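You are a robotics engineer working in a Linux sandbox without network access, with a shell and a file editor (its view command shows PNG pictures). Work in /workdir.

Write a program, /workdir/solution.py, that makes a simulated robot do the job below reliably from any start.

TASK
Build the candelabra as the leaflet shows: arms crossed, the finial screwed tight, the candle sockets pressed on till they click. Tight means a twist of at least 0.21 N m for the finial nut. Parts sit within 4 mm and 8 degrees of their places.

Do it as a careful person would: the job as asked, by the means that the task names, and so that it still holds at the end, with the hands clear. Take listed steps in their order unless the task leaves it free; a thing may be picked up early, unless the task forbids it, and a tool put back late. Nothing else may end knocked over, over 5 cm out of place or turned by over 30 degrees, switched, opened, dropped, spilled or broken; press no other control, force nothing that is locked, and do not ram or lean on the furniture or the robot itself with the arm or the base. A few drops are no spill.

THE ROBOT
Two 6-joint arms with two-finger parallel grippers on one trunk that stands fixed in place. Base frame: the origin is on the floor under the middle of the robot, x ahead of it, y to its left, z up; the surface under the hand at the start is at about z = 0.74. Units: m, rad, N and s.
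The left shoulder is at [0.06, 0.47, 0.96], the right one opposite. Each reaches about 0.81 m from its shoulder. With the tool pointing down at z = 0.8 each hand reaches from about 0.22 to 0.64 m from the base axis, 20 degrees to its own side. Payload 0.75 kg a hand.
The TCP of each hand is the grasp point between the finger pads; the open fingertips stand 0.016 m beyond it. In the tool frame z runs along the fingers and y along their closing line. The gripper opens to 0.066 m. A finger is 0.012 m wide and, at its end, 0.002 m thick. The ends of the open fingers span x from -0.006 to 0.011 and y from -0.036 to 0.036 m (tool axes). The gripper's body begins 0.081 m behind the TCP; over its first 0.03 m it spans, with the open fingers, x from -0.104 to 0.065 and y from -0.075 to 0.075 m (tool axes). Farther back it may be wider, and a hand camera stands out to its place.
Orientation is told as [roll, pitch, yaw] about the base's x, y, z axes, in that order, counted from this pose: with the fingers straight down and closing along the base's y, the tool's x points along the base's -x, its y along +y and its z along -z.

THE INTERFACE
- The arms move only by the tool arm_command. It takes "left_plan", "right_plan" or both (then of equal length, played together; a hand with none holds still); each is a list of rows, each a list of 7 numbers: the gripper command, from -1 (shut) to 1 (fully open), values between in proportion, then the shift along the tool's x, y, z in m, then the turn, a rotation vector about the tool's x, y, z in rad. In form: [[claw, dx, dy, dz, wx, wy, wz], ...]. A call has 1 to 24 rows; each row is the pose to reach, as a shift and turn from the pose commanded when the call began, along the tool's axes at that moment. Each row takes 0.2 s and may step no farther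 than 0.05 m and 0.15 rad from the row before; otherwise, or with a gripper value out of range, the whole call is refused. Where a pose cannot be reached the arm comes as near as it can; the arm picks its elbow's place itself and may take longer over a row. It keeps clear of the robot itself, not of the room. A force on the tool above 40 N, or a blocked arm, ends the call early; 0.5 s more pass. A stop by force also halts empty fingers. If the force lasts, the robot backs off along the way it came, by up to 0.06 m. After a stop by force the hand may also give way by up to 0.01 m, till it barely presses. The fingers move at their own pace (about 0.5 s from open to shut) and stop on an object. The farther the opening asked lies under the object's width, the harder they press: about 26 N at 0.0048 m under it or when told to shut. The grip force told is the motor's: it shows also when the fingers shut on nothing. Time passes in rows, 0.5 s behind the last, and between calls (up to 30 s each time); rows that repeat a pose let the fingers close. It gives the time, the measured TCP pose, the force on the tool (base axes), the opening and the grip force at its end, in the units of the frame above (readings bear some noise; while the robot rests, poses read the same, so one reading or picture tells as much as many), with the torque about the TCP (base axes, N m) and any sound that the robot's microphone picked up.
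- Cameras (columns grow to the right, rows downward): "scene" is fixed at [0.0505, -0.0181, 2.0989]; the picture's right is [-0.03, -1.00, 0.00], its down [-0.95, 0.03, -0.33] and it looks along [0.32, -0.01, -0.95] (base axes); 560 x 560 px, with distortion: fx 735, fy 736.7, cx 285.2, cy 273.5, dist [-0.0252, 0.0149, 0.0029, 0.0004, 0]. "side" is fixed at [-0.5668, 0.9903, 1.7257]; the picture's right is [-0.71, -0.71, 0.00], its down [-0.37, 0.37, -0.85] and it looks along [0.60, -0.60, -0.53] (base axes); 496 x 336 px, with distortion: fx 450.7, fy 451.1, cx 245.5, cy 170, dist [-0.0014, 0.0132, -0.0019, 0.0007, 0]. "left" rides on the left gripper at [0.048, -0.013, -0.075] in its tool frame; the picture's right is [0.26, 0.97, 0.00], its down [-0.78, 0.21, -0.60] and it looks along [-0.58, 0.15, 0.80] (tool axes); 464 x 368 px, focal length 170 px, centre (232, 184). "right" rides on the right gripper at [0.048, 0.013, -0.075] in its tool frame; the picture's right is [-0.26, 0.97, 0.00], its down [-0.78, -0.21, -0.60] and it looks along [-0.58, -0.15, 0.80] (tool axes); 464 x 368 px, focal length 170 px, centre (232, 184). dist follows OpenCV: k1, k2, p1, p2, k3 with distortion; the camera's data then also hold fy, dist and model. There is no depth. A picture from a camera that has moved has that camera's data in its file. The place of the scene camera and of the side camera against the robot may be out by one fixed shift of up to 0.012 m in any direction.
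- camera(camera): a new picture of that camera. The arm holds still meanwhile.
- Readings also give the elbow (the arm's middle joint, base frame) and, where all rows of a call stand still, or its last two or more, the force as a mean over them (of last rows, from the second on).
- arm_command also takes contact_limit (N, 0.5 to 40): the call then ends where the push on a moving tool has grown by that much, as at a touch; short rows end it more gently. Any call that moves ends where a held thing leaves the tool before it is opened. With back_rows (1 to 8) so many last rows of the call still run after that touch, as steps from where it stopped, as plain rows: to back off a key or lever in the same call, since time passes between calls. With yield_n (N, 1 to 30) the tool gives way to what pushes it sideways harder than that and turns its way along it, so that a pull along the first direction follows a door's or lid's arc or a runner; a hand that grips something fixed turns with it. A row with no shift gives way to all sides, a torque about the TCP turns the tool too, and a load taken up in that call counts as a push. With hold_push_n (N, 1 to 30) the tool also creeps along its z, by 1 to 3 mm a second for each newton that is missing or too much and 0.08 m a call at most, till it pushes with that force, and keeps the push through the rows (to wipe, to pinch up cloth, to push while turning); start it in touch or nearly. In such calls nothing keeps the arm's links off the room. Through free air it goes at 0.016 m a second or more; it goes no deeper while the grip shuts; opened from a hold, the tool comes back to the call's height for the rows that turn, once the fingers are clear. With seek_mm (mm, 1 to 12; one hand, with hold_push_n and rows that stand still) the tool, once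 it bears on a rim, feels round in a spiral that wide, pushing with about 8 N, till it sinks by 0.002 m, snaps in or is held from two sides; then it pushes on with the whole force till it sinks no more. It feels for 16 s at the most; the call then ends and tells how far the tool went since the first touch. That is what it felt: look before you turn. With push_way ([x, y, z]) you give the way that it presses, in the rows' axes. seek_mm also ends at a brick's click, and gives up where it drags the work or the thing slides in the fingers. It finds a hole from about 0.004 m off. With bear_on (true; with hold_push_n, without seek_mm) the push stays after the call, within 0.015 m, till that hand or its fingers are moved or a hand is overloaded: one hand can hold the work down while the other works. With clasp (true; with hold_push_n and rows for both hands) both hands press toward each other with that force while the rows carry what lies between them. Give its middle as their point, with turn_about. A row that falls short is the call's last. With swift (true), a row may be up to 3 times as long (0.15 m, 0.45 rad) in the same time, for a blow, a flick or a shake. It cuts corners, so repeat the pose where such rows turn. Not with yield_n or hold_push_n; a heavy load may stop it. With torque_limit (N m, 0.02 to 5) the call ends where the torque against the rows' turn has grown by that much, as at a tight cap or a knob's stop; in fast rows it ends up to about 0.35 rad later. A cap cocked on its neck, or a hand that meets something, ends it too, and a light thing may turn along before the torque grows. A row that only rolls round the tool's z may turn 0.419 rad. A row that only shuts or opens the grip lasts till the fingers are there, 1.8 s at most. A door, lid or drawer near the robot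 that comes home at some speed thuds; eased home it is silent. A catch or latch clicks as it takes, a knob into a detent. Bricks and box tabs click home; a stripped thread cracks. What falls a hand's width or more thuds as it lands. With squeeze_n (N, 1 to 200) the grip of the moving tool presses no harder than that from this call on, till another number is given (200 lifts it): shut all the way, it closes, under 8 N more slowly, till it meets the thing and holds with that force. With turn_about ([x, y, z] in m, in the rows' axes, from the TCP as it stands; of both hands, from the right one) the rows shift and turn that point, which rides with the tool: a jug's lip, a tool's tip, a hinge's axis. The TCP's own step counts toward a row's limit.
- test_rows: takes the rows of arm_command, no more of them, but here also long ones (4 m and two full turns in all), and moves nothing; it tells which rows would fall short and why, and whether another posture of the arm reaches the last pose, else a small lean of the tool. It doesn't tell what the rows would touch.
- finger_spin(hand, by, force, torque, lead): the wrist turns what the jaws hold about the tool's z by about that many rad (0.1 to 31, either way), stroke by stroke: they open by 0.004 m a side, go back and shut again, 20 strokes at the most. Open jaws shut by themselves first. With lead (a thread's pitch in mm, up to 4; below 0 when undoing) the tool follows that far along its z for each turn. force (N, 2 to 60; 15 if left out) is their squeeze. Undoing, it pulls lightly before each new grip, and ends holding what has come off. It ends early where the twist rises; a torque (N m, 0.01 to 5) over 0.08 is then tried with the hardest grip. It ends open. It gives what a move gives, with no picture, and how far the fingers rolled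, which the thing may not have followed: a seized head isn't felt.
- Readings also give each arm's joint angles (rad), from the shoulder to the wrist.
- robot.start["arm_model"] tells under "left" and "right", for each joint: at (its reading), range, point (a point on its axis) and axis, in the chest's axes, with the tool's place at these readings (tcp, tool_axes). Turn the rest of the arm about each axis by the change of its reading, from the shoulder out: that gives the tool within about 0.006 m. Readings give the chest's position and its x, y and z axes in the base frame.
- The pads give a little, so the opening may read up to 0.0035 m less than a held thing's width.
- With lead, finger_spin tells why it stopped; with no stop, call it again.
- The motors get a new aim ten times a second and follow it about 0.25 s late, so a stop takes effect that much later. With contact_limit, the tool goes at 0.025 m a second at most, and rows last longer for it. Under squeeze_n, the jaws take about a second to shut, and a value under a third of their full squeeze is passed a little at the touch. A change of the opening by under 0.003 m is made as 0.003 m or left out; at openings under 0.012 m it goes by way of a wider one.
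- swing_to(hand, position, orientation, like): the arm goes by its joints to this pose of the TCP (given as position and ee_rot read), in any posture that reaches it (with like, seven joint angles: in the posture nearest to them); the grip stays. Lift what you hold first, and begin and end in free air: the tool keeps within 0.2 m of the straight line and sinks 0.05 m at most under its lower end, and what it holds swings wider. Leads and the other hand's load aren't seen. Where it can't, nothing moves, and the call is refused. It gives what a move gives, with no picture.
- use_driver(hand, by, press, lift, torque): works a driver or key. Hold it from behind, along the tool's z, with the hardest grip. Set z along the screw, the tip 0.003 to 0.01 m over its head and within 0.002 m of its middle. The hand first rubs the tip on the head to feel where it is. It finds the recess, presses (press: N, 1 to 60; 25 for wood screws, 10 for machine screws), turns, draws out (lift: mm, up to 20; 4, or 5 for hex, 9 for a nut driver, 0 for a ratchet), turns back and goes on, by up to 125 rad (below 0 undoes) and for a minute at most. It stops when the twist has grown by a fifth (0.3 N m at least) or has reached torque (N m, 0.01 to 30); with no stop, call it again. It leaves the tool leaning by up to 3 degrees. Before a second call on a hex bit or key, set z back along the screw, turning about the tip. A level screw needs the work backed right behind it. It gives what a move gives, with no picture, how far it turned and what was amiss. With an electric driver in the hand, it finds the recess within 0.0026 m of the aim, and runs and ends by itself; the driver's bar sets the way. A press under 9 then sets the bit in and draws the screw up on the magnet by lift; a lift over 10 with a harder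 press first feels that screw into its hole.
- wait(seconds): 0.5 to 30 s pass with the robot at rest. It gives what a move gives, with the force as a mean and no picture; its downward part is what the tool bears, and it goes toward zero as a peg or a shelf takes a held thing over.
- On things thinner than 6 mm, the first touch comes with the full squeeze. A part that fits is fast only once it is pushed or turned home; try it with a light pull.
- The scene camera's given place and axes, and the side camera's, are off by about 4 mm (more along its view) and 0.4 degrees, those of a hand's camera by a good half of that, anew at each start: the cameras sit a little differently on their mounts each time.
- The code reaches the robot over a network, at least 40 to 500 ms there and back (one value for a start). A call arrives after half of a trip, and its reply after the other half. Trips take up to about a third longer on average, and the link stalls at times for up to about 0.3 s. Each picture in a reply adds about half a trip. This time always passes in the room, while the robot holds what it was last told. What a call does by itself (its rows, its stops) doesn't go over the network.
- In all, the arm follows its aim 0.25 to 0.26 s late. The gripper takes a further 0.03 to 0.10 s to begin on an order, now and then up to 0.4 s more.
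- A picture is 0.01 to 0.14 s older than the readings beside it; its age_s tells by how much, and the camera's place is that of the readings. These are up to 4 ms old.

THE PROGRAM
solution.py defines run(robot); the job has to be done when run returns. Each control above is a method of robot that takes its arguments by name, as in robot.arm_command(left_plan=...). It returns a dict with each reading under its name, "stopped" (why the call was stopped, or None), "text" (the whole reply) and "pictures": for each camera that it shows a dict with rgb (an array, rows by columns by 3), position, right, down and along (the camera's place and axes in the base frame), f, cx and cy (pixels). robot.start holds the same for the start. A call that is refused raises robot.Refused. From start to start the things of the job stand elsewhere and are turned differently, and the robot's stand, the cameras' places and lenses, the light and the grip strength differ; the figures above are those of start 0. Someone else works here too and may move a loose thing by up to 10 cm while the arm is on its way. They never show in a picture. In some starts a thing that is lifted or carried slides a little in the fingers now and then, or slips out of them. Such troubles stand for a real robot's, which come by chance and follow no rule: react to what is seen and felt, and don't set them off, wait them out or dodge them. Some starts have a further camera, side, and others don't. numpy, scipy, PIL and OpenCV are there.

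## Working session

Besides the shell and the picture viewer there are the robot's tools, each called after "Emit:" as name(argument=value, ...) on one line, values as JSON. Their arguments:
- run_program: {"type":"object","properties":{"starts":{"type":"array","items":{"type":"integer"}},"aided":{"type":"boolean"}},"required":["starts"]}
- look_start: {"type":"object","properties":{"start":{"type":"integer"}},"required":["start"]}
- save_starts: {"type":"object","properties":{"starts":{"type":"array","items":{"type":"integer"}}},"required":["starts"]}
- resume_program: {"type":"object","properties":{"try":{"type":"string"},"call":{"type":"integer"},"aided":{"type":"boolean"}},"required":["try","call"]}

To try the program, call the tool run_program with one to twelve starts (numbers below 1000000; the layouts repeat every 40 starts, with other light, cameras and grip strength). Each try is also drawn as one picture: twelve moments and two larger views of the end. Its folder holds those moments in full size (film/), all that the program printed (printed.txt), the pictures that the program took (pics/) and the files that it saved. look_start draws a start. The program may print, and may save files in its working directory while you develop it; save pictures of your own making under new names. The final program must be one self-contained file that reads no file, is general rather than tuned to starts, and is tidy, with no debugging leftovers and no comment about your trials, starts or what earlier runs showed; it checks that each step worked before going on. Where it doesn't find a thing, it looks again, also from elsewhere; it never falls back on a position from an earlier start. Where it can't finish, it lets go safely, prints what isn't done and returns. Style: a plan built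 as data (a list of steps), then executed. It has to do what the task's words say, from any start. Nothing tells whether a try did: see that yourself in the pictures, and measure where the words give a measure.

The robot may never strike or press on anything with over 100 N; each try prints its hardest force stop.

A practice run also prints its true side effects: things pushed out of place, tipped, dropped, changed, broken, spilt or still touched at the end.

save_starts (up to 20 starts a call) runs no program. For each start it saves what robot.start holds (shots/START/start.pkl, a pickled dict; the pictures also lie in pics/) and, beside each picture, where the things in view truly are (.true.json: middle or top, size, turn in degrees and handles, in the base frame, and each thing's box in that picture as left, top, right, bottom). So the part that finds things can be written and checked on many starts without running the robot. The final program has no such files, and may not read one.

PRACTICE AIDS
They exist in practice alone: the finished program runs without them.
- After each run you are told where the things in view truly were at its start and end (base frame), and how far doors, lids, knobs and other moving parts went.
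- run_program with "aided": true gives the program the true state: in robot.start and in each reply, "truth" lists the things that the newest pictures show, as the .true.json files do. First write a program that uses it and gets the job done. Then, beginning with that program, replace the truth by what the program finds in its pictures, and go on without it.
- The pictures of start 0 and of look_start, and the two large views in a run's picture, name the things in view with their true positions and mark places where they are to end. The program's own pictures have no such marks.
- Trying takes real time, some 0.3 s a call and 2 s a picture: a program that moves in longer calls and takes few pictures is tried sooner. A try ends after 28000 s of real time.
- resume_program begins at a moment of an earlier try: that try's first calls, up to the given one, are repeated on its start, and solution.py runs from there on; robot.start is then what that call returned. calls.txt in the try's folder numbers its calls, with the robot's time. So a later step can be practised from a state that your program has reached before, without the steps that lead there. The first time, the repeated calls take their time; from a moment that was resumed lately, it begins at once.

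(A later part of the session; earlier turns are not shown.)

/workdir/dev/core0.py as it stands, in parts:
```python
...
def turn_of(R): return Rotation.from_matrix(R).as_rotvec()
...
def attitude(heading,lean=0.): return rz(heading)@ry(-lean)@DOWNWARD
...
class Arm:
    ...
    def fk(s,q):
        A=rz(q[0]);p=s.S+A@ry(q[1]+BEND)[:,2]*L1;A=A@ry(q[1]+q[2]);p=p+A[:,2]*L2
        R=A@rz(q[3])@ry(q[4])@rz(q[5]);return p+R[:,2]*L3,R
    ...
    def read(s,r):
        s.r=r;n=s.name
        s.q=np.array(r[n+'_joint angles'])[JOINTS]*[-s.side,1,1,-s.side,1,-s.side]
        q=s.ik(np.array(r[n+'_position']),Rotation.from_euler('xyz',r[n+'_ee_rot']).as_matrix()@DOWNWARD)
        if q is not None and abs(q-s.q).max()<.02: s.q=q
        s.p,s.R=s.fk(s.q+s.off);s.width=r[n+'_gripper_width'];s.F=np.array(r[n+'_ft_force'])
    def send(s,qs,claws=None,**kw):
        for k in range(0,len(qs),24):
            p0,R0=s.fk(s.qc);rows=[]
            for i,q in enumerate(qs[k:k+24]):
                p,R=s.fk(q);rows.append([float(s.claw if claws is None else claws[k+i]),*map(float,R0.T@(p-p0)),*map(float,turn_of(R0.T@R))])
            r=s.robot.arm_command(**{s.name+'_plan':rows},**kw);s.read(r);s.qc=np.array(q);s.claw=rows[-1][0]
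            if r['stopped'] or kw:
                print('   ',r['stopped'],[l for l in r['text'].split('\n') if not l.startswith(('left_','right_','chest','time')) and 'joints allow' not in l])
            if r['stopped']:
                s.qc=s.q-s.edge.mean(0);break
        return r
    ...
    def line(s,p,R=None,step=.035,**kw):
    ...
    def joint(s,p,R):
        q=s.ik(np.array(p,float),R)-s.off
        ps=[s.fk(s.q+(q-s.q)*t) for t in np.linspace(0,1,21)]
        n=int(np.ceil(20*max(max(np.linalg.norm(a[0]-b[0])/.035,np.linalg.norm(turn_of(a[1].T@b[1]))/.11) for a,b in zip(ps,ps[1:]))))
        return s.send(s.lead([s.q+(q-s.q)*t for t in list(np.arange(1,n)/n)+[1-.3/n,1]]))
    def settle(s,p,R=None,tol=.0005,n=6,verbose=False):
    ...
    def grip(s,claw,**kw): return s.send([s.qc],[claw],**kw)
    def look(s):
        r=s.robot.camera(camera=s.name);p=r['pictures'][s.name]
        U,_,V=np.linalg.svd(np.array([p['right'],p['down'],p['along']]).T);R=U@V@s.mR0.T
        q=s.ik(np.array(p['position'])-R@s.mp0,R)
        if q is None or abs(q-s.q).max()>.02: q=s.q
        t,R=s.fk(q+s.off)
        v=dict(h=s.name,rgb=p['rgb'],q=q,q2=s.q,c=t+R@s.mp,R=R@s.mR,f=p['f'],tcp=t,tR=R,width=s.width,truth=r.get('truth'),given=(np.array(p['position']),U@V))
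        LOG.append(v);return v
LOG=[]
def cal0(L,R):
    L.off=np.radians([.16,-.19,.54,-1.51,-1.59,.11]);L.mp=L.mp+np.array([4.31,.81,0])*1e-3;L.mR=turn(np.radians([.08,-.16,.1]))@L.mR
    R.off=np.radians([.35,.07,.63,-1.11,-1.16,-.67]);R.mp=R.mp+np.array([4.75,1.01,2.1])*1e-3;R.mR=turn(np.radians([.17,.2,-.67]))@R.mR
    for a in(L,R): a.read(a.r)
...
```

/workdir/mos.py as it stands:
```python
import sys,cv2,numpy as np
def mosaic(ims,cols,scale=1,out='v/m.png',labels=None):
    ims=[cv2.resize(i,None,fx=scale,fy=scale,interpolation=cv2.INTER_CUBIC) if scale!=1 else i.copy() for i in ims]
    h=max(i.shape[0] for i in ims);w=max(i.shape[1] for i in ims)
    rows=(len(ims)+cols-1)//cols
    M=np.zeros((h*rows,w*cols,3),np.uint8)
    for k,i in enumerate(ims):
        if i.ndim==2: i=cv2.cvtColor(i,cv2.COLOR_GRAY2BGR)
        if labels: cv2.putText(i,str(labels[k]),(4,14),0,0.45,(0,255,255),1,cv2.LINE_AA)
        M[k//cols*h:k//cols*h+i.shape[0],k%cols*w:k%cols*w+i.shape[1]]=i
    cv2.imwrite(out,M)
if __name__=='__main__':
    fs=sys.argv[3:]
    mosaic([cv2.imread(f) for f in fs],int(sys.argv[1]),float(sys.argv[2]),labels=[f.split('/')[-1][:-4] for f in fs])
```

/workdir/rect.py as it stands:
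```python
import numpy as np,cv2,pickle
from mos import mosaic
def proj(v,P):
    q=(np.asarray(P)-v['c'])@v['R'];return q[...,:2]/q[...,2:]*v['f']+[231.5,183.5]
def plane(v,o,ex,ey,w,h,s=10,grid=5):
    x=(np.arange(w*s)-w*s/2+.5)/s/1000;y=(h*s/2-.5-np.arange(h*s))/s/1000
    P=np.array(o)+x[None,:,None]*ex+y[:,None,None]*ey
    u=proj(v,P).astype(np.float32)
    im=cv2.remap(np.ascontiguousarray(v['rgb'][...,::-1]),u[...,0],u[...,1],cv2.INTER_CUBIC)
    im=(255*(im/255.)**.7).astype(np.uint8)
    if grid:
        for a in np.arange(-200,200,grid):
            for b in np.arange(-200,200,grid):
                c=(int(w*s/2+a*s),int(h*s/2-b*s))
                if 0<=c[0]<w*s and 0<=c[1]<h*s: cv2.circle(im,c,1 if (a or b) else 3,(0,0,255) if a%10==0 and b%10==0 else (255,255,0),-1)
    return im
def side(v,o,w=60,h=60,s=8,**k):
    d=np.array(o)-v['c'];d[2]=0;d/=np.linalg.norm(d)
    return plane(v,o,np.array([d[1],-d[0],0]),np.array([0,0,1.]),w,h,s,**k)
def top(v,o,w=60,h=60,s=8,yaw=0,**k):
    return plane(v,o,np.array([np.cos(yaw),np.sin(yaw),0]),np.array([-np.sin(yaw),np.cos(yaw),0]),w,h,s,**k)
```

```bash
cd /workdir; cat > dev/aid.py <<'EOF'
import os
def T(A,name,near,quiet=False):
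    r=A.robot.camera(camera=A.name)
    ts=[t for t in r['truth'] if name in t['name']]
    if not ts: print('   T none',name);return None
    t=min(ts,key=lambda t:np.linalg.norm(np.array(t['centre'])[:len(near)]-near))
    if not quiet: print('   T',t['name'],t['centre'],t['yaw'],t['tilt'],t['foot_top_z'])
    return t
def st(A,tag=''): print(tag,A.name,'p',A.p,'w',A.width,'gf',A.r[A.name+'_gripper_force'],'F',A.F,'M',A.r[A.name+'_wrist_torque'],'t',A.r['time'])
def claw(w): return float(np.clip(w/.033-1,-1,1))
def pick(A,p,hd,lean,w,lift=.2):
    p=np.array(p,float);Rr=attitude(hd,lean)
    A.joint([p[0],p[1],max(.96,p[2]+.1)],Rr);A.grip(claw(w));A.line(p+[0,0,.03],Rr);A.settle(p+[0,0,.03],Rr,n=2);A.line(p,Rr,step=.01);A.settle(p,Rr,n=2);A.grip(-1);st(A,'picked')
    A.line(p+[0,0,lift],Rr)
def put(A,p,hd,lean,w):
    p=np.array(p,float);Rr=attitude(hd,lean)
    A.joint([p[0],p[1],max(.96,p[2]+.1)],Rr);A.line(p+[0,0,.02],Rr);A.line(p,Rr,step=.005);A.grip(claw(w));A.line(p+[0,0,.2],Rr)
def servo(A,name,goal,Rr,n=2):
    for k in range(n):
        t=T(A,name,A.p,True);g=A.p+goal-t['centre'];A.settle(g,Rr,n=3)
    T(A,name,A.p);return A.p.copy()
def thread(A,name,foot,hd,lean,half,zend,w):
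    Rr=attitude(hd,lean);g=np.array([foot[0],foot[1],.909+half+.006])
    A.joint(g+[0,0,.04],Rr);A.line(g+[0,0,.005],Rr);g=servo(A,name,g,Rr,1)
    r=A.line([g[0],g[1],zend],Rr,step=.005,contact_limit=8);st(A,'down');T(A,name,A.p)
    A.grip(claw(w));A.line([g[0],g[1],.97],Rr);T(A,name,foot)
EOF
cat > dev/e7.py <<'EOF'
def run(robot):
  try:
    L=Arm(robot,'left');R=Arm(robot,'right');cal0(L,R)
    L.joint([.3,.3,1.0],attitude(-.5))
    pick(R,[.317,-.032,.757],1.04,0,.066);put(R,[.42,-.22,.757],.6,0,.066)
    R.joint([.25,-.4,1.05],attitude(0))
    foot=np.array([.476,-.028,.74])
    pick(L,[.325,.05,.757],-1.,.55,.06)
    thread(L,'bead',foot,-.88,.55,.014,.84,.055)
    hd=np.radians(-78);Rr=attitude(hd,.8)
    L.joint(foot+[0,0,.22],Rr);L.line(foot+[0,0,.09],Rr);L.settle(foot+[0,0,.09],Rr,n=3);st(L,'open')
    L.grip(-1);st(L,'rod');T(L,'foot',foot)
    L.line([.35,0,L.p[2]+.004],Rr,step=.006);st(L,'moved');T(L,'foot',foot)
    L.grip(0);st(L,'open');t=T(L,'foot',foot);L.line(L.p+[0,0,.15])
    foot=np.array([*t['centre'][:2],.74])
    pick(L,[.512,.29,.757],-.4,.3,.05);thread(L,'spacer',foot,-1.,.3,.0065,.85,.05)
    pick(L,[.577,.242,.757],-.42,.3,.06);thread(L,'bead',foot,-1.,.3,.014,.85,.055)
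    pick(L,[.465,.136,.757],np.radians(2),0,.05);T(L,'arm',L.p);L.look()
  finally:
    pickle.dump(LOG,open('log.pkl','wb'))
EOF
cat dev/core0.py dev/aid.py dev/e7.py > solution.py
```

```text
(no output)
```

Emit:
run_program(starts=[0], aided=true)

```text
start 0: the program crashed; ended at 55 s after 37 calls; force stops 0; side effects: none; picture: runs/011_start0/film.png
truly, at the start (base frame, m): candelabra foot middle [0.476, -0.028, 0.824], turned 102.0 degrees; faceted bead middle [0.638, 0.089, 0.754], turned 77.0 degrees; gem spacer middle [0.512, 0.29, 0.746], turned 156.0 degrees; faceted bead middle [0.577, 0.242, 0.754], turned 170.0 degrees; candelabra arm middle [0.465, 0.136, 0.763], turned 2.0 degrees; faceted bead middle [0.325, 0.05, 0.754], turned 138.0 degrees; candelabra arm middle [0.401, 0.219, 0.763], turned 10.0 degrees; drip ring middle [0.337, -0.157, 0.747], turned -95.0 degrees; taper candle middle [0.538, -0.201, 0.8], turned -102.0 degrees; drip ring middle [0.609, -0.083, 0.747], turned -5.0 degrees; taper candle middle [0.527, -0.252, 0.8], turned -102.0 degrees; drip ring middle [0.317, -0.032, 0.747], turned 162.0 degrees; taper candle middle [0.516, -0.303, 0.8], turned -102.0 degrees; drip ring middle [0.61, 0.0, 0.747], turned 157.0 degrees; taper candle middle [0.505, -0.353, 0.8], turned -102.0 degrees; finial nut middle [0.331, 0.359, 0.755], turned -145.0 degrees
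truly, at the end (base frame, m): candelabra foot middle [0.476, -0.028, 0.824], turned 102.0 degrees; faceted bead middle [0.638, 0.089, 0.754], turned 77.0 degrees; gem spacer middle [0.512, 0.29, 0.746], turned 156.0 degrees; faceted bead middle [0.577, 0.242, 0.754], turned 170.0 degrees; candelabra arm middle [0.465, 0.136, 0.763], turned 2.0 degrees; faceted bead middle [0.477, -0.028, 0.788], turned 155.0 degrees; candelabra arm middle [0.401, 0.219, 0.763], turned 10.0 degrees; drip ring middle [0.337, -0.157, 0.747], turned -95.0 degrees; taper candle middle [0.538, -0.201, 0.8], turned -102.0 degrees; drip ring middle [0.609, -0.083, 0.747], turned -5.0 degrees; taper candle middle [0.527, -0.252, 0.8], turned -102.0 degrees; drip ring middle [0.42, -0.221, 0.747], turned 138.0 degrees; taper candle middle [0.516, -0.303, 0.8], turned -102.0 degrees; drip ring middle [0.61, 0.0, 0.747], turned 157.0 degrees; taper candle middle [0.505, -0.353, 0.8], turned -102.0 degrees; finial nut middle [0.331, 0.359, 0.755], turned -145.0 degrees
picked right p [ 0.3134 -0.0283  0.756 ] w 0.0497 gf 25.9 F [-0.6 -0.1  0.2] M [0.05, 0.06, -0.03] t 15.1
picked left p [0.3228 0.048  0.7577] w 0.0368 gf 26.1 F [-0.3  0.2  5.6] M [-0.05, 0.15, -0.01] t 40.9
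   T faceted bead [0.476, -0.028, 0.929] 145.0 2 [0.915, 0.944]
    None []
down left p [ 0.4775 -0.0301  0.836 ] w 0.0368 gf 25.3 F [ 1.1 -1.4  0.6] M [0.06, 0.06, -0.01] t 53.4
   T faceted bead [0.476, -0.028, 0.833] 145.0 1 [0.819, 0.848]
Traceback (most recent call last):
  File "solution.py", line 136, in run
    thread(L,'bead',foot,-.88,.55,.014,.84,.055)
    ~~~~~~^^^^^^^^^^^^^^^^^^^^^^^^^^^^^^^^^^^^^^
  File "solution.py", line 127, in thread
    A.grip(claw(w));A.line([g[0],g[1],.97],Rr);T(A,name,foot)
                    ~~~~~~^^^^^^^^^^^^^^^^^^^^
  File "solution.py", line 66, in line
    return s.send(s.lead(qs),**kw)
           ~~~~~~^^^^^^^^^^^^^^^^^
  File "solution.py", line 45, in send
    r=s.robot.arm_command(**{s.name+'_plan':rows},**kw);s.read(r);s.qc=np.array(q);s.claw=rows[-1][0]
Refused: row 1 steps farther than a row can; nothing moved
```

```bash
cd /workdir; python3 - <<'EOF'
s=open('dev/core0.py').read()
s=s.replace("""    def send(s,qs,claws=None,**kw):
""","""    def send(s,qs,claws=None,**kw):
        if claws is None:
            out=[];prev=s.qc
            for q in qs:
                (a,A),(b,B)=s.fk(prev),s.fk(q);n=int(max(np.linalg.norm(a-b)/.046,np.linalg.norm(turn_of(A.T@B))/.14))+1
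                out+=[prev+(q-prev)*(i+1)/n for i in range(n)];prev=q
            qs=out
""")
open('dev/core0.py','w').write(s)
EOF
cat dev/core0.py dev/aid.py dev/e7.py > solution.py
```

```text
(no output)
```

Emit:
run_program(starts=[0], aided=true)

```text
start 0: the program ran to its end; ended at 150 s after 106 calls; force stops 0; side effects: cb arm is still touched; picture: runs/012_start0/film.png
truly, at the start (base frame, m): candelabra foot middle [0.476, -0.028, 0.824], turned 102.0 degrees; faceted bead middle [0.638, 0.089, 0.754], turned 77.0 degrees; gem spacer middle [0.512, 0.29, 0.746], turned 156.0 degrees; faceted bead middle [0.577, 0.242, 0.754], turned 170.0 degrees; candelabra arm middle [0.465, 0.136, 0.763], turned 2.0 degrees; faceted bead middle [0.325, 0.05, 0.754], turned 138.0 degrees; candelabra arm middle [0.401, 0.219, 0.763], turned 10.0 degrees; drip ring middle [0.337, -0.157, 0.747], turned -95.0 degrees; taper candle middle [0.538, -0.201, 0.8], turned -102.0 degrees; drip ring middle [0.609, -0.083, 0.747], turned -5.0 degrees; taper candle middle [0.527, -0.252, 0.8], turned -102.0 degrees; drip ring middle [0.317, -0.032, 0.747], turned 162.0 degrees; taper candle middle [0.516, -0.303, 0.8], turned -102.0 degrees; drip ring middle [0.61, 0.0, 0.747], turned 157.0 degrees; taper candle middle [0.505, -0.353, 0.8], turned -102.0 degrees; finial nut middle [0.331, 0.359, 0.755], turned -145.0 degrees
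truly, at the end (base frame, m): candelabra foot middle [0.374, 0.009, 0.824], turned 105.0 degrees; faceted bead middle [0.638, 0.089, 0.754], turned 77.0 degrees; gem spacer middle [0.374, 0.009, 0.808], turned 122.0 degrees; faceted bead middle [0.374, 0.008, 0.829], turned 136.0 degrees; candelabra arm middle [0.465, 0.139, 0.961], turned 3.0 degrees; faceted bead middle [0.373, 0.009, 0.788], turned 149.0 degrees; candelabra arm middle [0.401, 0.219, 0.763], turned 10.0 degrees; drip ring middle [0.337, -0.157, 0.747], turned -95.0 degrees; taper candle middle [0.538, -0.201, 0.8], turned -102.0 degrees; drip ring middle [0.609, -0.083, 0.747], turned -5.0 degrees; taper candle middle [0.527, -0.252, 0.8], turned -102.0 degrees; drip ring middle [0.42, -0.221, 0.747], turned 138.0 degrees; taper candle middle [0.516, -0.303, 0.8], turned -102.0 degrees; drip ring middle [0.61, 0.0, 0.747], turned 157.0 degrees; taper candle middle [0.505, -0.353, 0.8], turned -102.0 degrees; finial nut middle [0.331, 0.359, 0.755], turned -145.0 degrees
picked right p [ 0.3134 -0.0283  0.756 ] w 0.0497 gf 25.9 F [-0.6 -0.1  0.2] M [0.05, 0.06, -0.03] t 15.1
picked left p [0.3227 0.0472 0.7577] w 0.0368 gf 26.5 F [-0.4  0.5  6. ] M [0.0, -0.05, 0.01] t 40.5
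   T faceted bead [0.478, -0.026, 0.926] 145.0 1 [0.911, 0.94]
    None []
down left p [ 0.4783 -0.03    0.8372] w 0.0368 gf 26.2 F [ 0.9 -0.5  1.6] M [0.07, -0.02, 0.01] t 54.2
   T faceted bead [0.476, -0.027, 0.834] 145.0 1 [0.82, 0.848]
   T faceted bead [0.476, -0.028, 0.788] 145.0 0 [0.774, 0.802]
open left p [ 0.4766 -0.0267  0.8281] w 0.0547 gf 0.1 F [ 4.  -3.1 -0.8] M [0.05, 0.01, -0.08] t 64.5
rod left p [ 0.4766 -0.0263  0.8278] w 0.0078 gf 25.8 F [ 4.8 -4.6  0.5] M [0.05, 0.24, -0.12] t 65.8
   T candelabra foot [0.476, -0.028, 0.824] 102.0 0 [0.74, 0.909]
moved left p [0.3742 0.0135 0.8279] w 0.0078 gf 26.2 F [10.8 -3.9  0. ] M [0.08, 0.1, -0.01] t 71.1
   T candelabra foot [0.374, 0.01, 0.825] 105.0 0 [0.74, 0.909]
open left p [0.3621 0.0072 0.8286] w 0.0338 gf 2.3 F [ 6.8 -2.6 -3.1] M [-0.05, 0.04, 0.03] t 72.5
   T candelabra foot [0.374, 0.009, 0.824] 105.0 0 [0.74, 0.909]
picked left p [0.5103 0.2846 0.7573] w 0.0297 gf 26.2 F [-0.9 -1.5  7.4] M [-0.19, 0.05, 0.05] t 87.7
   T gem spacer [0.373, 0.01, 0.922] 121.0 0 [0.915, 0.929]
    None []
down left p [0.3746 0.0104 0.8495] w 0.0297 gf 25.8 F [ 0.8 -1.3  2.2] M [0.03, 0.07, 0.0] t 101.7
   T gem spacer [0.374, 0.01, 0.84] 122.0 1 [0.833, 0.847]
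   T gem spacer [0.374, 0.009, 0.808] 122.0 0 [0.802, 0.815]
picked left p [0.5789 0.24   0.7574] w 0.0368 gf 25.9 F [-4.5  1.7  3.5] M [0.01, 0.02, -0.05] t 116.8
   T faceted bead [0.374, 0.008, 0.93] 136.0 1 [0.916, 0.944]
    None []
down left p [0.3743 0.009  0.8494] w 0.0368 gf 26.4 F [0.1 0.2 1.7] M [0.04, 0.09, -0.01] t 131.3
   T faceted bead [0.374, 0.008, 0.846] 137.0 1 [0.832, 0.86]
   T faceted bead [0.373, 0.009, 0.788] 149.0 0 [0.774, 0.802]
picked left p [0.465  0.1354 0.7575] w 0.0283 gf 26.4 F [ 2.3 -1.7  0.6] M [0.02, 0.11, 0.03] t 147.3
   T candelabra arm [0.465, 0.139, 0.961] 3.0 1 [0.936, 0.985]
```

```bash
cd /workdir; cat > dev/e8.py <<'EOF'
def run(robot):
  try:
    L=Arm(robot,'left');R=Arm(robot,'right');cal0(L,R);L.claw=-1
    foot=np.array([.374,.009,.74])
    for dx,dyaw,mode in [(0,0,'plain'),(.003,0,'plain'),(.005,0,'plain'),(.004,0,'seek'),(0,6,'plain'),(0,12,'plain'),(0,20,'plain')]:
        print('=====',dx,dyaw,mode)
        Rr=attitude(np.radians(-76+dyaw),0);g=np.array([foot[0]+dx,foot[1],.909+.0235+.005])
        L.joint(g+[0,0,.02],Rr);L.line(g,Rr);g=servo(L,'arm',g,Rr,2);L.look()
        r=L.line([g[0],g[1],.895],Rr,step=.003,contact_limit=6);st(L,'down');T(L,'arm',L.p)
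        if r['stopped']:
            if mode=='seek':
                r=L.send([L.qc]*3,hold_push_n=8,seek_mm=6);st(L,'seek');T(L,'arm',L.p)
            else:
                r=L.send([L.qc]*8,hold_push_n=8);st(L,'push');T(L,'arm',L.p)
            L.qc=L.q-L.edge.mean(0)
        T(L,'foot',foot)
        L.line([L.p[0],L.p[1],.95],step=.008);T(L,'arm',L.p)
  finally:
    pickle.dump(LOG,open('log.pkl','wb'))
EOF
cat dev/core0.py dev/aid.py dev/e8.py > solution.py
```

```text
(no output)
```

Emit:
resume_program(try="012_start0", call=104, aided=true)

```text
start 0: the program ran to its end; ended at 275 s after 131 calls; force stops 0; side effects: cb arm is still touched; picture: runs/013_start0/film.png
truly, at the start (base frame, m): candelabra foot middle [0.476, -0.028, 0.824], turned 102.0 degrees; faceted bead middle [0.638, 0.089, 0.754], turned 77.0 degrees; gem spacer middle [0.512, 0.29, 0.746], turned 156.0 degrees; faceted bead middle [0.577, 0.242, 0.754], turned 170.0 degrees; candelabra arm middle [0.465, 0.136, 0.763], turned 2.0 degrees; faceted bead middle [0.325, 0.05, 0.754], turned 138.0 degrees; candelabra arm middle [0.401, 0.219, 0.763], turned 10.0 degrees; drip ring middle [0.337, -0.157, 0.747], turned -95.0 degrees; taper candle middle [0.538, -0.201, 0.8], turned -102.0 degrees; drip ring middle [0.609, -0.083, 0.747], turned -5.0 degrees; taper candle middle [0.527, -0.252, 0.8], turned -102.0 degrees; drip ring middle [0.317, -0.032, 0.747], turned 162.0 degrees; taper candle middle [0.516, -0.303, 0.8], turned -102.0 degrees; drip ring middle [0.61, 0.0, 0.747], turned 157.0 degrees; taper candle middle [0.505, -0.353, 0.8], turned -102.0 degrees; finial nut middle [0.331, 0.359, 0.755], turned -145.0 degrees
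truly, at the end (base frame, m): candelabra foot middle [0.374, 0.009, 0.824], turned 105.0 degrees; faceted bead middle [0.638, 0.089, 0.754], turned 77.0 degrees; gem spacer middle [0.374, 0.009, 0.808], turned 122.0 degrees; faceted bead middle [0.374, 0.008, 0.829], turned 136.0 degrees; candelabra arm middle [0.372, 0.012, 0.946], turned -56.0 degrees; faceted bead middle [0.373, 0.009, 0.788], turned 149.0 degrees; candelabra arm middle [0.401, 0.219, 0.763], turned 10.0 degrees; drip ring middle [0.337, -0.157, 0.747], turned -95.0 degrees; taper candle middle [0.538, -0.201, 0.8], turned -102.0 degrees; drip ring middle [0.609, -0.083, 0.747], turned -5.0 degrees; taper candle middle [0.527, -0.252, 0.8], turned -102.0 degrees; drip ring middle [0.42, -0.221, 0.747], turned 138.0 degrees; taper candle middle [0.516, -0.303, 0.8], turned -102.0 degrees; drip ring middle [0.61, 0.0, 0.747], turned 157.0 degrees; taper candle middle [0.505, -0.353, 0.8], turned -102.0 degrees; finial nut middle [0.331, 0.359, 0.755], turned -145.0 degrees
 as was asked; the commanded pose now lies on the row's line, as far along as the tool got ["stopped in row 9 (left hand): the force on the tool changed by as much as was asked; the commanded pose now lies on the row's line, as far along as the tool got"]
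down left p [0.3757 0.0083 0.9029] w 0.0283 gf 26.3 F [ 3.3 -4.4  3.1] M [0.07, 0.07, -0.03] t 236.0
   T candelabra arm [0.374, 0.008, 0.91] -71.0 2 [0.884, 0.937]
    None []
push left p [0.3758 0.0086 0.8966] w 0.0283 gf 26.1 F [ 1.3 -1.   5. ] M [0.0, 0.05, -0.08] t 238.6
   T candelabra arm [0.374, 0.009, 0.904] -71.0 1 [0.878, 0.93]
   T candelabra foot [0.374, 0.009, 0.824] 105.0 0 [0.74, 0.909]
   T candelabra arm [0.372, 0.011, 0.943] -71.0 2 [0.917, 0.97]
===== 0 12 plain
   T candelabra arm [0.376, 0.008, 0.939] -64.0 1 [0.915, 0.963]
    stopped in row 8 (left hand): the force on the tool changed by as much as was asked; the commanded pose now lies on the row's line, as far along as the tool got ["stopped in row 8 (left hand): the force on the tool changed by as much as was asked; the commanded pose now lies on the row's line, as far along as the tool got"]
down left p [0.376  0.0089 0.9098] w 0.0283 gf 24.9 F [-3.3  4.1 -1. ] M [-0.04, -0.09, 0.03] t 252.7
   T candelabra arm [0.374, 0.009, 0.918] -64.0 1 [0.892, 0.943]
    None []
push left p [0.376  0.0078 0.9082] w 0.0283 gf 25.7 F [-4.6  3.5  9.2] M [0.0, 0.05, -0.04] t 255.2
   T candelabra arm [0.375, 0.008, 0.916] -65.0 2 [0.888, 0.944]
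   T candelabra foot [0.374, 0.009, 0.824] 105.0 0 [0.74, 0.909]
   T candelabra arm [0.375, 0.011, 0.947] -65.0 3 [0.917, 0.976]
===== 0 20 plain
   T candelabra arm [0.375, 0.011, 0.932] -56.0 3 [0.903, 0.961]
    stopped in row 8 (left hand): the force on the tool changed by as much as was asked; the commanded pose now lies on the row's line, as far along as the tool got ["stopped in row 8 (left hand): the force on the tool changed by as much as was asked; the commanded pose now lies on the row's line, as far along as the tool got"]
down left p [0.3751 0.0089 0.9102] w 0.0283 gf 25.7 F [ 0.   0.6 -1. ] M [-0.13, -0.04, -0.01] t 269.4
   T candelabra arm [0.374, 0.009, 0.918] -57.0 2 [0.89, 0.945]
    None []
push left p [0.3757 0.0085 0.9087] w 0.0283 gf 25.3 F [ 1.8 -2.9  6.5] M [-0.08, -0.02, -0.03] t 272.0
   T candelabra arm [0.374, 0.008, 0.916] -57.0 2 [0.89, 0.943]
   T candelabra foot [0.374, 0.009, 0.824] 105.0 0 [0.74, 0.909]
   T candelabra arm [0.372, 0.012, 0.946] -56.0 3 [0.917, 0.975]
```

```bash
cd /workdir; cut -c1-200 runs/013_start0/printed.txt | head -52; sed -i "s/print('   ',r\['stopped'\],\[l for/print('   ',[l[:230] for/" dev/core0.py
```

```text
===== 0 0 plain
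   T candelabra arm [0.375, 0.009, 0.94] -76.0 1 [0.915, 0.965]
    None []
down left p [0.3758 0.0086 0.8992] w 0.0283 gf 25.5 F [-1.5 -0.5  1.2] M [0.17, 0.1, -0.01] t 163.5
   T candelabra arm [0.374, 0.009, 0.906] -76.0 1 [0.881, 0.93]
   T candelabra foot [0.374, 0.009, 0.824] 105.0 0 [0.74, 0.909]
   T candelabra arm [0.374, 0.009, 0.965] -76.0 2 [0.939, 0.991]
===== 0.003 0 plain
   T candelabra arm [0.376, 0.009, 0.941] -76.0 1 [0.916, 0.966]
    stopped in row 12 (left hand): the force on the tool changed by as much as was asked; the commanded pose now lies on the row's line, as far along as the tool got ["stopped in row 12 (left hand): t
down left p [0.3769 0.008  0.9098] w 0.0283 gf 26.2 F [-0.4 -0.9  3.2] M [0.01, -0.01, 0.02] t 178.5
   T candelabra arm [0.375, 0.008, 0.917] -76.0 1 [0.892, 0.941]
    None []
push left p [0.3764 0.0083 0.9084] w 0.0283 gf 26.2 F [-0.7  1.9  7.6] M [0.15, 0.13, 0.02] t 181.0
   T candelabra arm [0.374, 0.008, 0.915] -76.0 1 [0.89, 0.94]
   T candelabra foot [0.374, 0.009, 0.824] 105.0 0 [0.74, 0.909]
   T candelabra arm [0.375, 0.009, 0.948] -76.0 1 [0.922, 0.974]
===== 0.005 0 plain
   T candelabra arm [0.381, 0.012, 0.936] -76.0 2 [0.909, 0.963]
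    stopped in row 1 (left hand): the force on the tool changed by as much as was asked; the commanded pose now lies on the row's line, as far along as the tool got ["stopped in row 1 (left hand): the
down left p [0.3823 0.0104 0.9284] w 0.0283 gf 25.7 F [ 2.  -2.7 -0.7] M [0.09, 0.06, -0.04] t 193.8
   T candelabra arm [0.38, 0.011, 0.935] -76.0 2 [0.909, 0.962]
    None []
push left p [0.3828 0.0095 0.9253] w 0.0281 gf 25.1 F [ 0.6 -2.9  7.9] M [0.09, 0.11, -0.03] t 196.4
   T candelabra arm [0.381, 0.01, 0.933] -76.0 1 [0.908, 0.957]
   T candelabra foot [0.374, 0.009, 0.824] 105.0 0 [0.74, 0.909]
   T candelabra arm [0.38, 0.012, 0.947] -76.0 1 [0.921, 0.973]
===== 0.004 0 seek
   T candelabra arm [0.378, 0.009, 0.935] -76.0 2 [0.908, 0.961]
    stopped in row 3 (left hand): the force on the tool changed by as much as was asked; the commanded pose now lies on the row's line, as far along as the tool got ["stopped in row 3 (left hand): the
down left p [0.3797 0.0088 0.9255] w 0.0281 gf 25.8 F [-0.9  0.4  0.1] M [-0.08, -0.01, -0.03] t 208.5
   T candelabra arm [0.378, 0.009, 0.932] -76.0 2 [0.906, 0.959]
    stopped in row 3 (left hand): it sank and bears again, or is held from two sides; the commanded pose is now the measured one ['the left tool went since the first touch: [-0.0041, -0.0001, -0.0662]
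seek left p [0.375  0.0092 0.8592] w 0.0283 gf 25.1 F [0.4 0.3 2.4] M [-0.05, 0.03, 0.02] t 221.1
   T candelabra arm [0.374, 0.009, 0.867] -76.0 0 [0.843, 0.89]
   T candelabra foot [0.374, 0.009, 0.824] 105.0 0 [0.74, 0.909]
   T candelabra arm [0.374, 0.008, 0.953] -76.0 0 [0.929, 0.977]
===== 0 6 plain
   T candelabra arm [0.375, 0.008, 0.931] -70.0 2 [0.904, 0.959]
    stopped in row 9 (left hand): the force on the tool changed by as much as was asked; the commanded pose now lies on the row's line, as far along as the tool got ["stopped in row 9 (left hand): the
down left p [0.3757 0.0083 0.9029] w 0.0283 gf 26.3 F [ 3.3 -4.4  3.1] M [0.07, 0.07, -0.03] t 236.0
   T candelabra arm [0.374, 0.008, 0.91] -71.0 2 [0.884, 0.937]
    None []
push left p [0.3758 0.0086 0.8966] w 0.0283 gf 26.1 F [ 1.3 -1.   5. ] M [0.0, 0.05, -0.08] t 238.6
   T candelabra arm [0.374, 0.009, 0.904] -71.0 1 [0.878, 0.93]
   T candelabra foot [0.374, 0.009, 0.824] 105.0 0 [0.74, 0.909]
   T candelabra arm [0.372, 0.011, 0.943] -71.0 2 [0.917, 0.97]
===== 0 12 plain
   T candelabra arm [0.376, 0.008, 0.939] -64.0 1 [0.915, 0.963]
    stopped in row 8 (left hand): the force on the tool changed by as much as was asked; the commanded pose now lies on the row's line, as far along as the tool got ["stopped in row 8 (left hand): the
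down left p [0.376  0.0089 0.9098] w 0.0283 gf 24.9 F [-3.3  4.1 -1. ] M [-0.04, -0.09, 0.03] t 252.7
   T candelabra arm [0.374, 0.009, 0.918] -64.0 1 [0.892, 0.943]
```

```bash
cd /workdir; cat >> dev/aid.py <<'EOF'
def raw(A,rows,**kw):
    r=A.robot.arm_command(**{A.name+'_plan':[[float(A.claw)]+[float(x) for x in w] for w in rows]},**kw);A.read(r);A.qc=A.q-A.edge.mean(0)
    print('   ',[l[:330] for l in r['text'].split('\n') if not l.startswith(('left_','right_','chest','time')) and 'joints allow' not in l]);return r
def down(A): return list(A.R.T@[0,0,-1.])
def seek(A,n=8,mm=6): return raw(A,[[0]*6]*2,hold_push_n=n,seek_mm=mm,push_way=down(A))
EOF
cat > dev/e9.py <<'EOF'
def arm_on(L,foot,yaw,seat):
    Rr=attitude(np.radians(yaw),0);g=np.array([foot[0],foot[1],.909+.0235+.005])
    L.joint(g+[0,0,.03],Rr);L.line(g,Rr);g=servo(L,'arm',g,Rr,1)
    seek(L);st(L,'seek');T(L,'arm',L.p)
    for k in range(12):
        if L.p[2]<.903: break
        a=[-.1,-.1,-.1,-.1,.1,.1,.1,.1,.1,.1,.1,.1][k]
        raw(L,[[0,0,0,0,0,-a*i/4] for i in (1,2,3,4)],hold_push_n=6);st(L,'wiggle');T(L,'arm',L.p)
    if L.p[2]>seat+.02: raw(L,[[0]*6]*12,hold_push_n=8);st(L,'push');T(L,'arm',L.p)
    L.grip(claw(.045));L.line(L.p+[0,0,.1]);T(L,'arm',foot);T(L,'foot',foot)
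def run(robot):
  try:
    L=Arm(robot,'left');R=Arm(robot,'right');cal0(L,R);L.claw=-1
    foot=np.array([.374,.009,.74])
    arm_on(L,foot,-76+18,.843)
    pick(L,[.638,.089,.757],-.5,.6,.06);thread(L,'bead',foot,-1.,.6,.014,.885,.055)
    pick(L,[.401,.219,.752],np.radians(10),0,.05)
    arm_on(L,foot,15-8,.881)
    L.look()
    a=np.radians(-145)
    f=np.array([.331,.359,.755]);L.joint(f+[0,0,.15],attitude(a+np.pi));L.look();L.line(f+[0,0,.06]);L.look();L.joint(f+[0,0,.06],attitude(a+np.pi/2));L.look()
    L.line(f+[0,0,.2])
  finally:
    pickle.dump(LOG,open('log.pkl','wb'))
EOF
cat dev/core0.py dev/aid.py dev/e9.py > solution.py
```

```text
(no output)
```

Emit:
resume_program(try="012_start0", call=104, aided=true)

```text
start 0: the program crashed; ended at 261 s after 81 calls; force stops 1, the hardest at 51 N; side effects: none; picture: runs/014_start0/film.png
truly, at the start (base frame, m): candelabra foot middle [0.476, -0.028, 0.824], turned 102.0 degrees; faceted bead middle [0.638, 0.089, 0.754], turned 77.0 degrees; gem spacer middle [0.512, 0.29, 0.746], turned 156.0 degrees; faceted bead middle [0.577, 0.242, 0.754], turned 170.0 degrees; candelabra arm middle [0.465, 0.136, 0.763], turned 2.0 degrees; faceted bead middle [0.325, 0.05, 0.754], turned 138.0 degrees; candelabra arm middle [0.401, 0.219, 0.763], turned 10.0 degrees; drip ring middle [0.337, -0.157, 0.747], turned -95.0 degrees; taper candle middle [0.538, -0.201, 0.8], turned -102.0 degrees; drip ring middle [0.609, -0.083, 0.747], turned -5.0 degrees; taper candle middle [0.527, -0.252, 0.8], turned -102.0 degrees; drip ring middle [0.317, -0.032, 0.747], turned 162.0 degrees; taper candle middle [0.516, -0.303, 0.8], turned -102.0 degrees; drip ring middle [0.61, 0.0, 0.747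], turned 157.0 degrees; taper candle middle [0.505, -0.353, 0.8], turned -102.0 degrees; finial nut middle [0.331, 0.359, 0.755], turned -145.0 degrees
truly, at the end (base frame, m): candelabra foot middle [0.374, 0.009, 0.824], turned 105.0 degrees; faceted bead middle [0.373, 0.009, 0.871], turned 49.0 degrees; gem spacer middle [0.374, 0.008, 0.808], turned 122.0 degrees; faceted bead middle [0.374, 0.008, 0.829], turned 137.0 degrees; candelabra arm middle [0.374, 0.009, 0.866], turned -74.0 degrees; faceted bead middle [0.373, 0.008, 0.788], turned 149.0 degrees; candelabra arm middle [0.374, 0.009, 0.908], turned 19.0 degrees; drip ring middle [0.337, -0.157, 0.747], turned -95.0 degrees; taper candle middle [0.538, -0.201, 0.8], turned -102.0 degrees; drip ring middle [0.609, -0.083, 0.747], turned -5.0 degrees; taper candle middle [0.527, -0.252, 0.8], turned -102.0 degrees; drip ring middle [0.42, -0.221, 0.747], turned 138.0 degrees; taper candle middle [0.516, -0.303, 0.8], turned -102.0 degrees; drip ring middle [0.61, 0.0, 0.747], turned 157.0 degrees; taper candle middle [0.505, -0.353, 0.8], turned -102.0 degrees; finial nut middle [0.331, 0.359, 0.755], turned -145.0 degrees
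[0.02, -0.04, 0.07] t 244.3
   T candelabra arm [0.374, 0.009, 0.916] -3.0 1 [0.892, 0.941]
    ['stops so far: 1, the hardest at 51 N']
wiggle left p [0.3771 0.0073 0.9075] w 0.0283 gf 25.9 F [ 1.6 -3.1  8. ] M [0.11, 0.03, 0.04] t 246.0
   T candelabra arm [0.374, 0.009, 0.917] -9.0 2 [0.892, 0.941]
    ['stops so far: 1, the hardest at 51 N']
wiggle left p [0.3772 0.0072 0.9078] w 0.0283 gf 25.9 F [-1.1  1.9  0.7] M [-0.12, -0.01, 0.03] t 247.8
   T candelabra arm [0.374, 0.009, 0.917] -15.0 2 [0.893, 0.941]
    ['stops so far: 1, the hardest at 51 N']
wiggle left p [0.3771 0.0072 0.9076] w 0.0283 gf 26.3 F [-0.7  1.4  4.1] M [-0.05, 0.02, -0.05] t 249.5
   T candelabra arm [0.374, 0.009, 0.917] -9.0 2 [0.892, 0.941]
    ['stops so far: 1, the hardest at 51 N']
wiggle left p [0.3771 0.0073 0.9073] w 0.0283 gf 25.9 F [-0.5  1.7  5.5] M [0.08, 0.07, 0.02] t 251.3
   T candelabra arm [0.374, 0.009, 0.916] -4.0 2 [0.892, 0.941]
    ['stops so far: 1, the hardest at 51 N']
wiggle left p [0.3771 0.0072 0.9071] w 0.0283 gf 26.0 F [-1.3  1.4  4.3] M [0.07, 0.06, 0.0] t 253.1
   T candelabra arm [0.374, 0.009, 0.916] 2.0 2 [0.892, 0.94]
    ['stops so far: 1, the hardest at 51 N']
wiggle left p [0.3772 0.0074 0.9062] w 0.0283 gf 25.6 F [-0.8 -0.4 12.7] M [0.12, 0.13, 0.04] t 255.0
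   T candelabra arm [0.374, 0.009, 0.915] 8.0 1 [0.891, 0.94]
    ['stops so far: 1, the hardest at 51 N']
wiggle left p [0.3772 0.0075 0.9045] w 0.0283 gf 26.3 F [-0.2  0.2  1.5] M [0.13, 0.02, -0.02] t 256.8
   T candelabra arm [0.374, 0.009, 0.913] 13.0 1 [0.889, 0.937]
    ['stops so far: 1, the hardest at 51 N']
wiggle left p [0.3773 0.0077 0.8989] w 0.0283 gf 26.0 F [-0.5 -0.4  9.3] M [0.16, 0.07, -0.11] t 258.5
   T candelabra arm [0.374, 0.009, 0.908] 19.0 1 [0.884, 0.932]
Traceback (most recent call last):
  File "solution.py", line 156, in run
    arm_on(L,foot,15-8,.881)
    ~~~~~~^^^^^^^^^^^^^^^^^^
  File "solution.py", line 148, in arm_on
    L.grip(claw(.045));L.line(L.p+[0,0,.1]);T(L,'arm',foot);T(L,'foot',foot)
                       ~~~~~~^^^^^^^^^^^^^^
  File "solution.py", line 69, in line
    assert all(q is not None for q in qs),('unreachable',p)
           ~~~^^^^^^^^^^^^^^^^^^^^^^^^^^^
AssertionError: ('unreachable', array([0.3774, 0.0079, 0.9989]))
```

```bash
cd /workdir; cut -c1-330 runs/014_start0/printed.txt | head -42
```

```text
   T candelabra arm [0.373, 0.006, 0.941] -58.0 1 [0.916, 0.966]
    ['the left tool went since the first touch: [0.0016, -0.001, -0.0047]']
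seek left p [0.3765 0.0062 0.9064] w 0.0281 gf 25.8 F [-1.9  2.9 11.4] M [0.08, 0.12, -0.01] t 175.9
   T candelabra arm [0.375, 0.006, 0.916] -63.0 6 [0.881, 0.95]
    []
wiggle left p [0.3763 0.0062 0.9062] w 0.0281 gf 26.2 F [-2.4  2.8  3.3] M [0.01, 0.07, 0.03] t 177.7
   T candelabra arm [0.375, 0.006, 0.915] -68.0 6 [0.881, 0.95]
    []
wiggle left p [0.3764 0.0065 0.9028] w 0.0281 gf 25.8 F [-3.1  3.4  3.6] M [0.12, 0.12, -0.04] t 179.5
   T candelabra arm [0.375, 0.006, 0.912] -74.0 6 [0.877, 0.947]
    []
push left p [0.3763 0.0066 0.8959] w 0.0281 gf 25.9 F [-6.   7.1  5.7] M [0.05, 0.09, -0.02] t 182.8
   T candelabra arm [0.374, 0.007, 0.905] -74.0 4 [0.874, 0.937]
   T candelabra arm [0.374, 0.009, 0.866] -75.0 0 [0.843, 0.89]
   T candelabra foot [0.374, 0.009, 0.824] 105.0 0 [0.74, 0.909]
picked left p [0.6379 0.0905 0.7573] w 0.0354 gf 26.0 F [ 2.1 -0.1  6.2] M [-0.15, -0.06, 0.06] t 200.1
   T faceted bead [0.374, 0.011, 0.928] 49.0 0 [0.914, 0.942]
    []
down left p [0.3734 0.0114 0.8764] w 0.0354 gf 26.0 F [ 1.3 -1.1  2.1] M [0.08, 0.02, 0.01] t 213.1
   T faceted bead [0.374, 0.009, 0.874] 49.0 1 [0.859, 0.888]
   T faceted bead [0.373, 0.008, 0.788] 149.0 0 [0.774, 0.802]
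    ['stops so far: 1, the hardest at 51 N', 'stopped in row 1 (left hand): the force on the tool passed its limit at 51 N (the readings are from after the stop); the commanded pose is now the measured one']
picked left p [0.4039 0.2221 0.7556] w 0.0414 gf 0.0 F [ 0.2 -1.1 -0.7] M [-0.05, -0.06, 0.04] t 228.8
   T candelabra arm [0.372, 0.011, 0.931] 7.0 1 [0.907, 0.955]
    ['the left tool went since the first touch: [0.0016, -0.0011, -0.0149]', 'stops so far: 1, the hardest at 51 N', 'stopped in row 2 (left hand): it sank and bears again, or is held from two sides; the commanded pose is now the measured one']
seek left p [0.377  0.0075 0.9067] w 0.0283 gf 25.8 F [ 0.6 -2.1  0.2] M [-0.01, 0.06, 0.03] t 240.8
   T candelabra arm [0.374, 0.009, 0.916] 8.0 2 [0.892, 0.94]
    ['stops so far: 1, the hardest at 51 N']
wiggle left p [0.3772 0.0072 0.9068] w 0.0283 gf 26.3 F [ 1.4 -1.4 10.9] M [0.15, 0.06, 0.1] t 242.5
   T candelabra arm [0.374, 0.009, 0.916] 2.0 1 [0.892, 0.94]
    ['stops so far: 1, the hardest at 51 N']
wiggle left p [0.3771 0.0071 0.9072] w 0.0283 gf 25.5 F [-0.9  0.9  7.9] M [0.02, -0.04, 0.07] t 244.3
   T candelabra arm [0.374, 0.009, 0.916] -3.0 1 [0.892, 0.941]
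    ['stops so far: 1, the hardest at 51 N']
wiggle left p [0.3771 0.0073 0.9075] w 0.0283 gf 25.9 F [ 1.6 -3.1  8. ] M [0.11, 0.03, 0.04] t 246.0
   T candelabra arm [0.374, 0.009, 0.917] -9.0 2 [0.892, 0.941]
    ['stops so far: 1, the hardest at 51 N']
wiggle left p [0.3772 0.0072 0.9078] w 0.0283 gf 25.9 F [-1.1  1.9  0.7] M [-0.12, -0.01, 0.03] t 247.8
   T candelabra arm [0.374, 0.009, 0.917] -15.0 2 [0.893, 0.941]
    ['stops so far: 1, the hardest at 51 N']
wiggle left p [0.3771 0.0072 0.9076] w 0.0283 gf 26.3 F [-0.7  1.4  4.1] M [-0.05, 0.02, -0.05] t 249.5
   T candelabra arm [0.374, 0.009, 0.917] -9.0 2 [0.892, 0.941]
```

```bash
cd /workdir; tail -4 runs/014_start0/calls.txt | cut -c1-200; cat > dev/e10.py <<'EOF'
def run(robot):
  try:
    L=Arm(robot,'left');R=Arm(robot,'right');cal0(L,R);L.claw=claw(.045)
    foot=np.array([.374,.009,.74])
    L.line([L.p[0],L.p[1],.96]);T(L,'arm',foot+[0,0,.17])
    a=np.radians(-145)
    f=np.array([.331,.359,.755]);L.joint(f+[0,0,.2],attitude(a+np.pi));L.grip(1);L.line(f+[0,0,.05]);L.look();L.joint(f+[0,0,.05],attitude(a+np.pi/2));L.look()
    L.joint(f+[0,0,.05],attitude(a+np.pi*1.5));L.look()
    L.line(f+[0,0,.2])
  finally:
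    pickle.dump(LOG,open('log.pkl','wb'))
EOF
cat dev/core0.py dev/aid.py dev/e10.py > solution.py
```

```text
182 257.0 s camera
183 258.5 s arm_command
184 258.7 s camera
185 261.2 s arm_command
```

Emit:
resume_program(try="014_start0", call=185, aided=true)

```text
start 0: the program ran to its end; ended at 283 s after 12 calls; force stops 1, the hardest at 51 N; side effects: none; picture: runs/015_start0/film.png
truly, at the start (base frame, m): candelabra foot middle [0.476, -0.028, 0.824], turned 102.0 degrees; faceted bead middle [0.638, 0.089, 0.754], turned 77.0 degrees; gem spacer middle [0.512, 0.29, 0.746], turned 156.0 degrees; faceted bead middle [0.577, 0.242, 0.754], turned 170.0 degrees; candelabra arm middle [0.465, 0.136, 0.763], turned 2.0 degrees; faceted bead middle [0.325, 0.05, 0.754], turned 138.0 degrees; candelabra arm middle [0.401, 0.219, 0.763], turned 10.0 degrees; drip ring middle [0.337, -0.157, 0.747], turned -95.0 degrees; taper candle middle [0.538, -0.201, 0.8], turned -102.0 degrees; drip ring middle [0.609, -0.083, 0.747], turned -5.0 degrees; taper candle middle [0.527, -0.252, 0.8], turned -102.0 degrees; drip ring middle [0.317, -0.032, 0.747], turned 162.0 degrees; taper candle middle [0.516, -0.303, 0.8], turned -102.0 degrees; drip ring middle [0.61, 0.0, 0.747], turned 157.0 degrees; taper candle middle [0.505, -0.353, 0.8], turned -102.0 degrees; finial nut middle [0.331, 0.359, 0.755], turned -145.0 degrees
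truly, at the end (base frame, m): candelabra foot middle [0.374, 0.009, 0.824], turned 105.0 degrees; faceted bead middle [0.373, 0.009, 0.871], turned 49.0 degrees; gem spacer middle [0.374, 0.008, 0.808], turned 122.0 degrees; faceted bead middle [0.374, 0.008, 0.829], turned 137.0 degrees; candelabra arm middle [0.374, 0.009, 0.866], turned -74.0 degrees; faceted bead middle [0.373, 0.008, 0.788], turned 149.0 degrees; candelabra arm middle [0.374, 0.009, 0.908], turned 19.0 degrees; drip ring middle [0.337, -0.157, 0.747], turned -95.0 degrees; taper candle middle [0.538, -0.201, 0.8], turned -102.0 degrees; drip ring middle [0.609, -0.083, 0.747], turned -5.0 degrees; taper candle middle [0.527, -0.252, 0.8], turned -102.0 degrees; drip ring middle [0.42, -0.221, 0.747], turned 138.0 degrees; taper candle middle [0.516, -0.303, 0.8], turned -102.0 degrees; drip ring middle [0.61, 0.0, 0.747], turned 157.0 degrees; taper candle middle [0.505, -0.353, 0.8], turned -102.0 degrees; finial nut middle [0.331, 0.359, 0.755], turned -145.0 degrees
   T candelabra arm [0.374, 0.009, 0.908] 19.0 0 [0.885, 0.932]
```

```bash
cd /workdir; python3 - <<'EOF'
from rect import *
L=pickle.load(open('runs/015_start0/log.pkl','rb'))
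f=[.331,.359,.755]
ims=[top(v,f,70,70,7,yaw=np.radians(-145)) for v in L]+[cv2.resize(v['rgb'][...,::-1],(490,389)) for v in L]
mosaic(ims,3,1)
EOF
```

```text
(no output)
```

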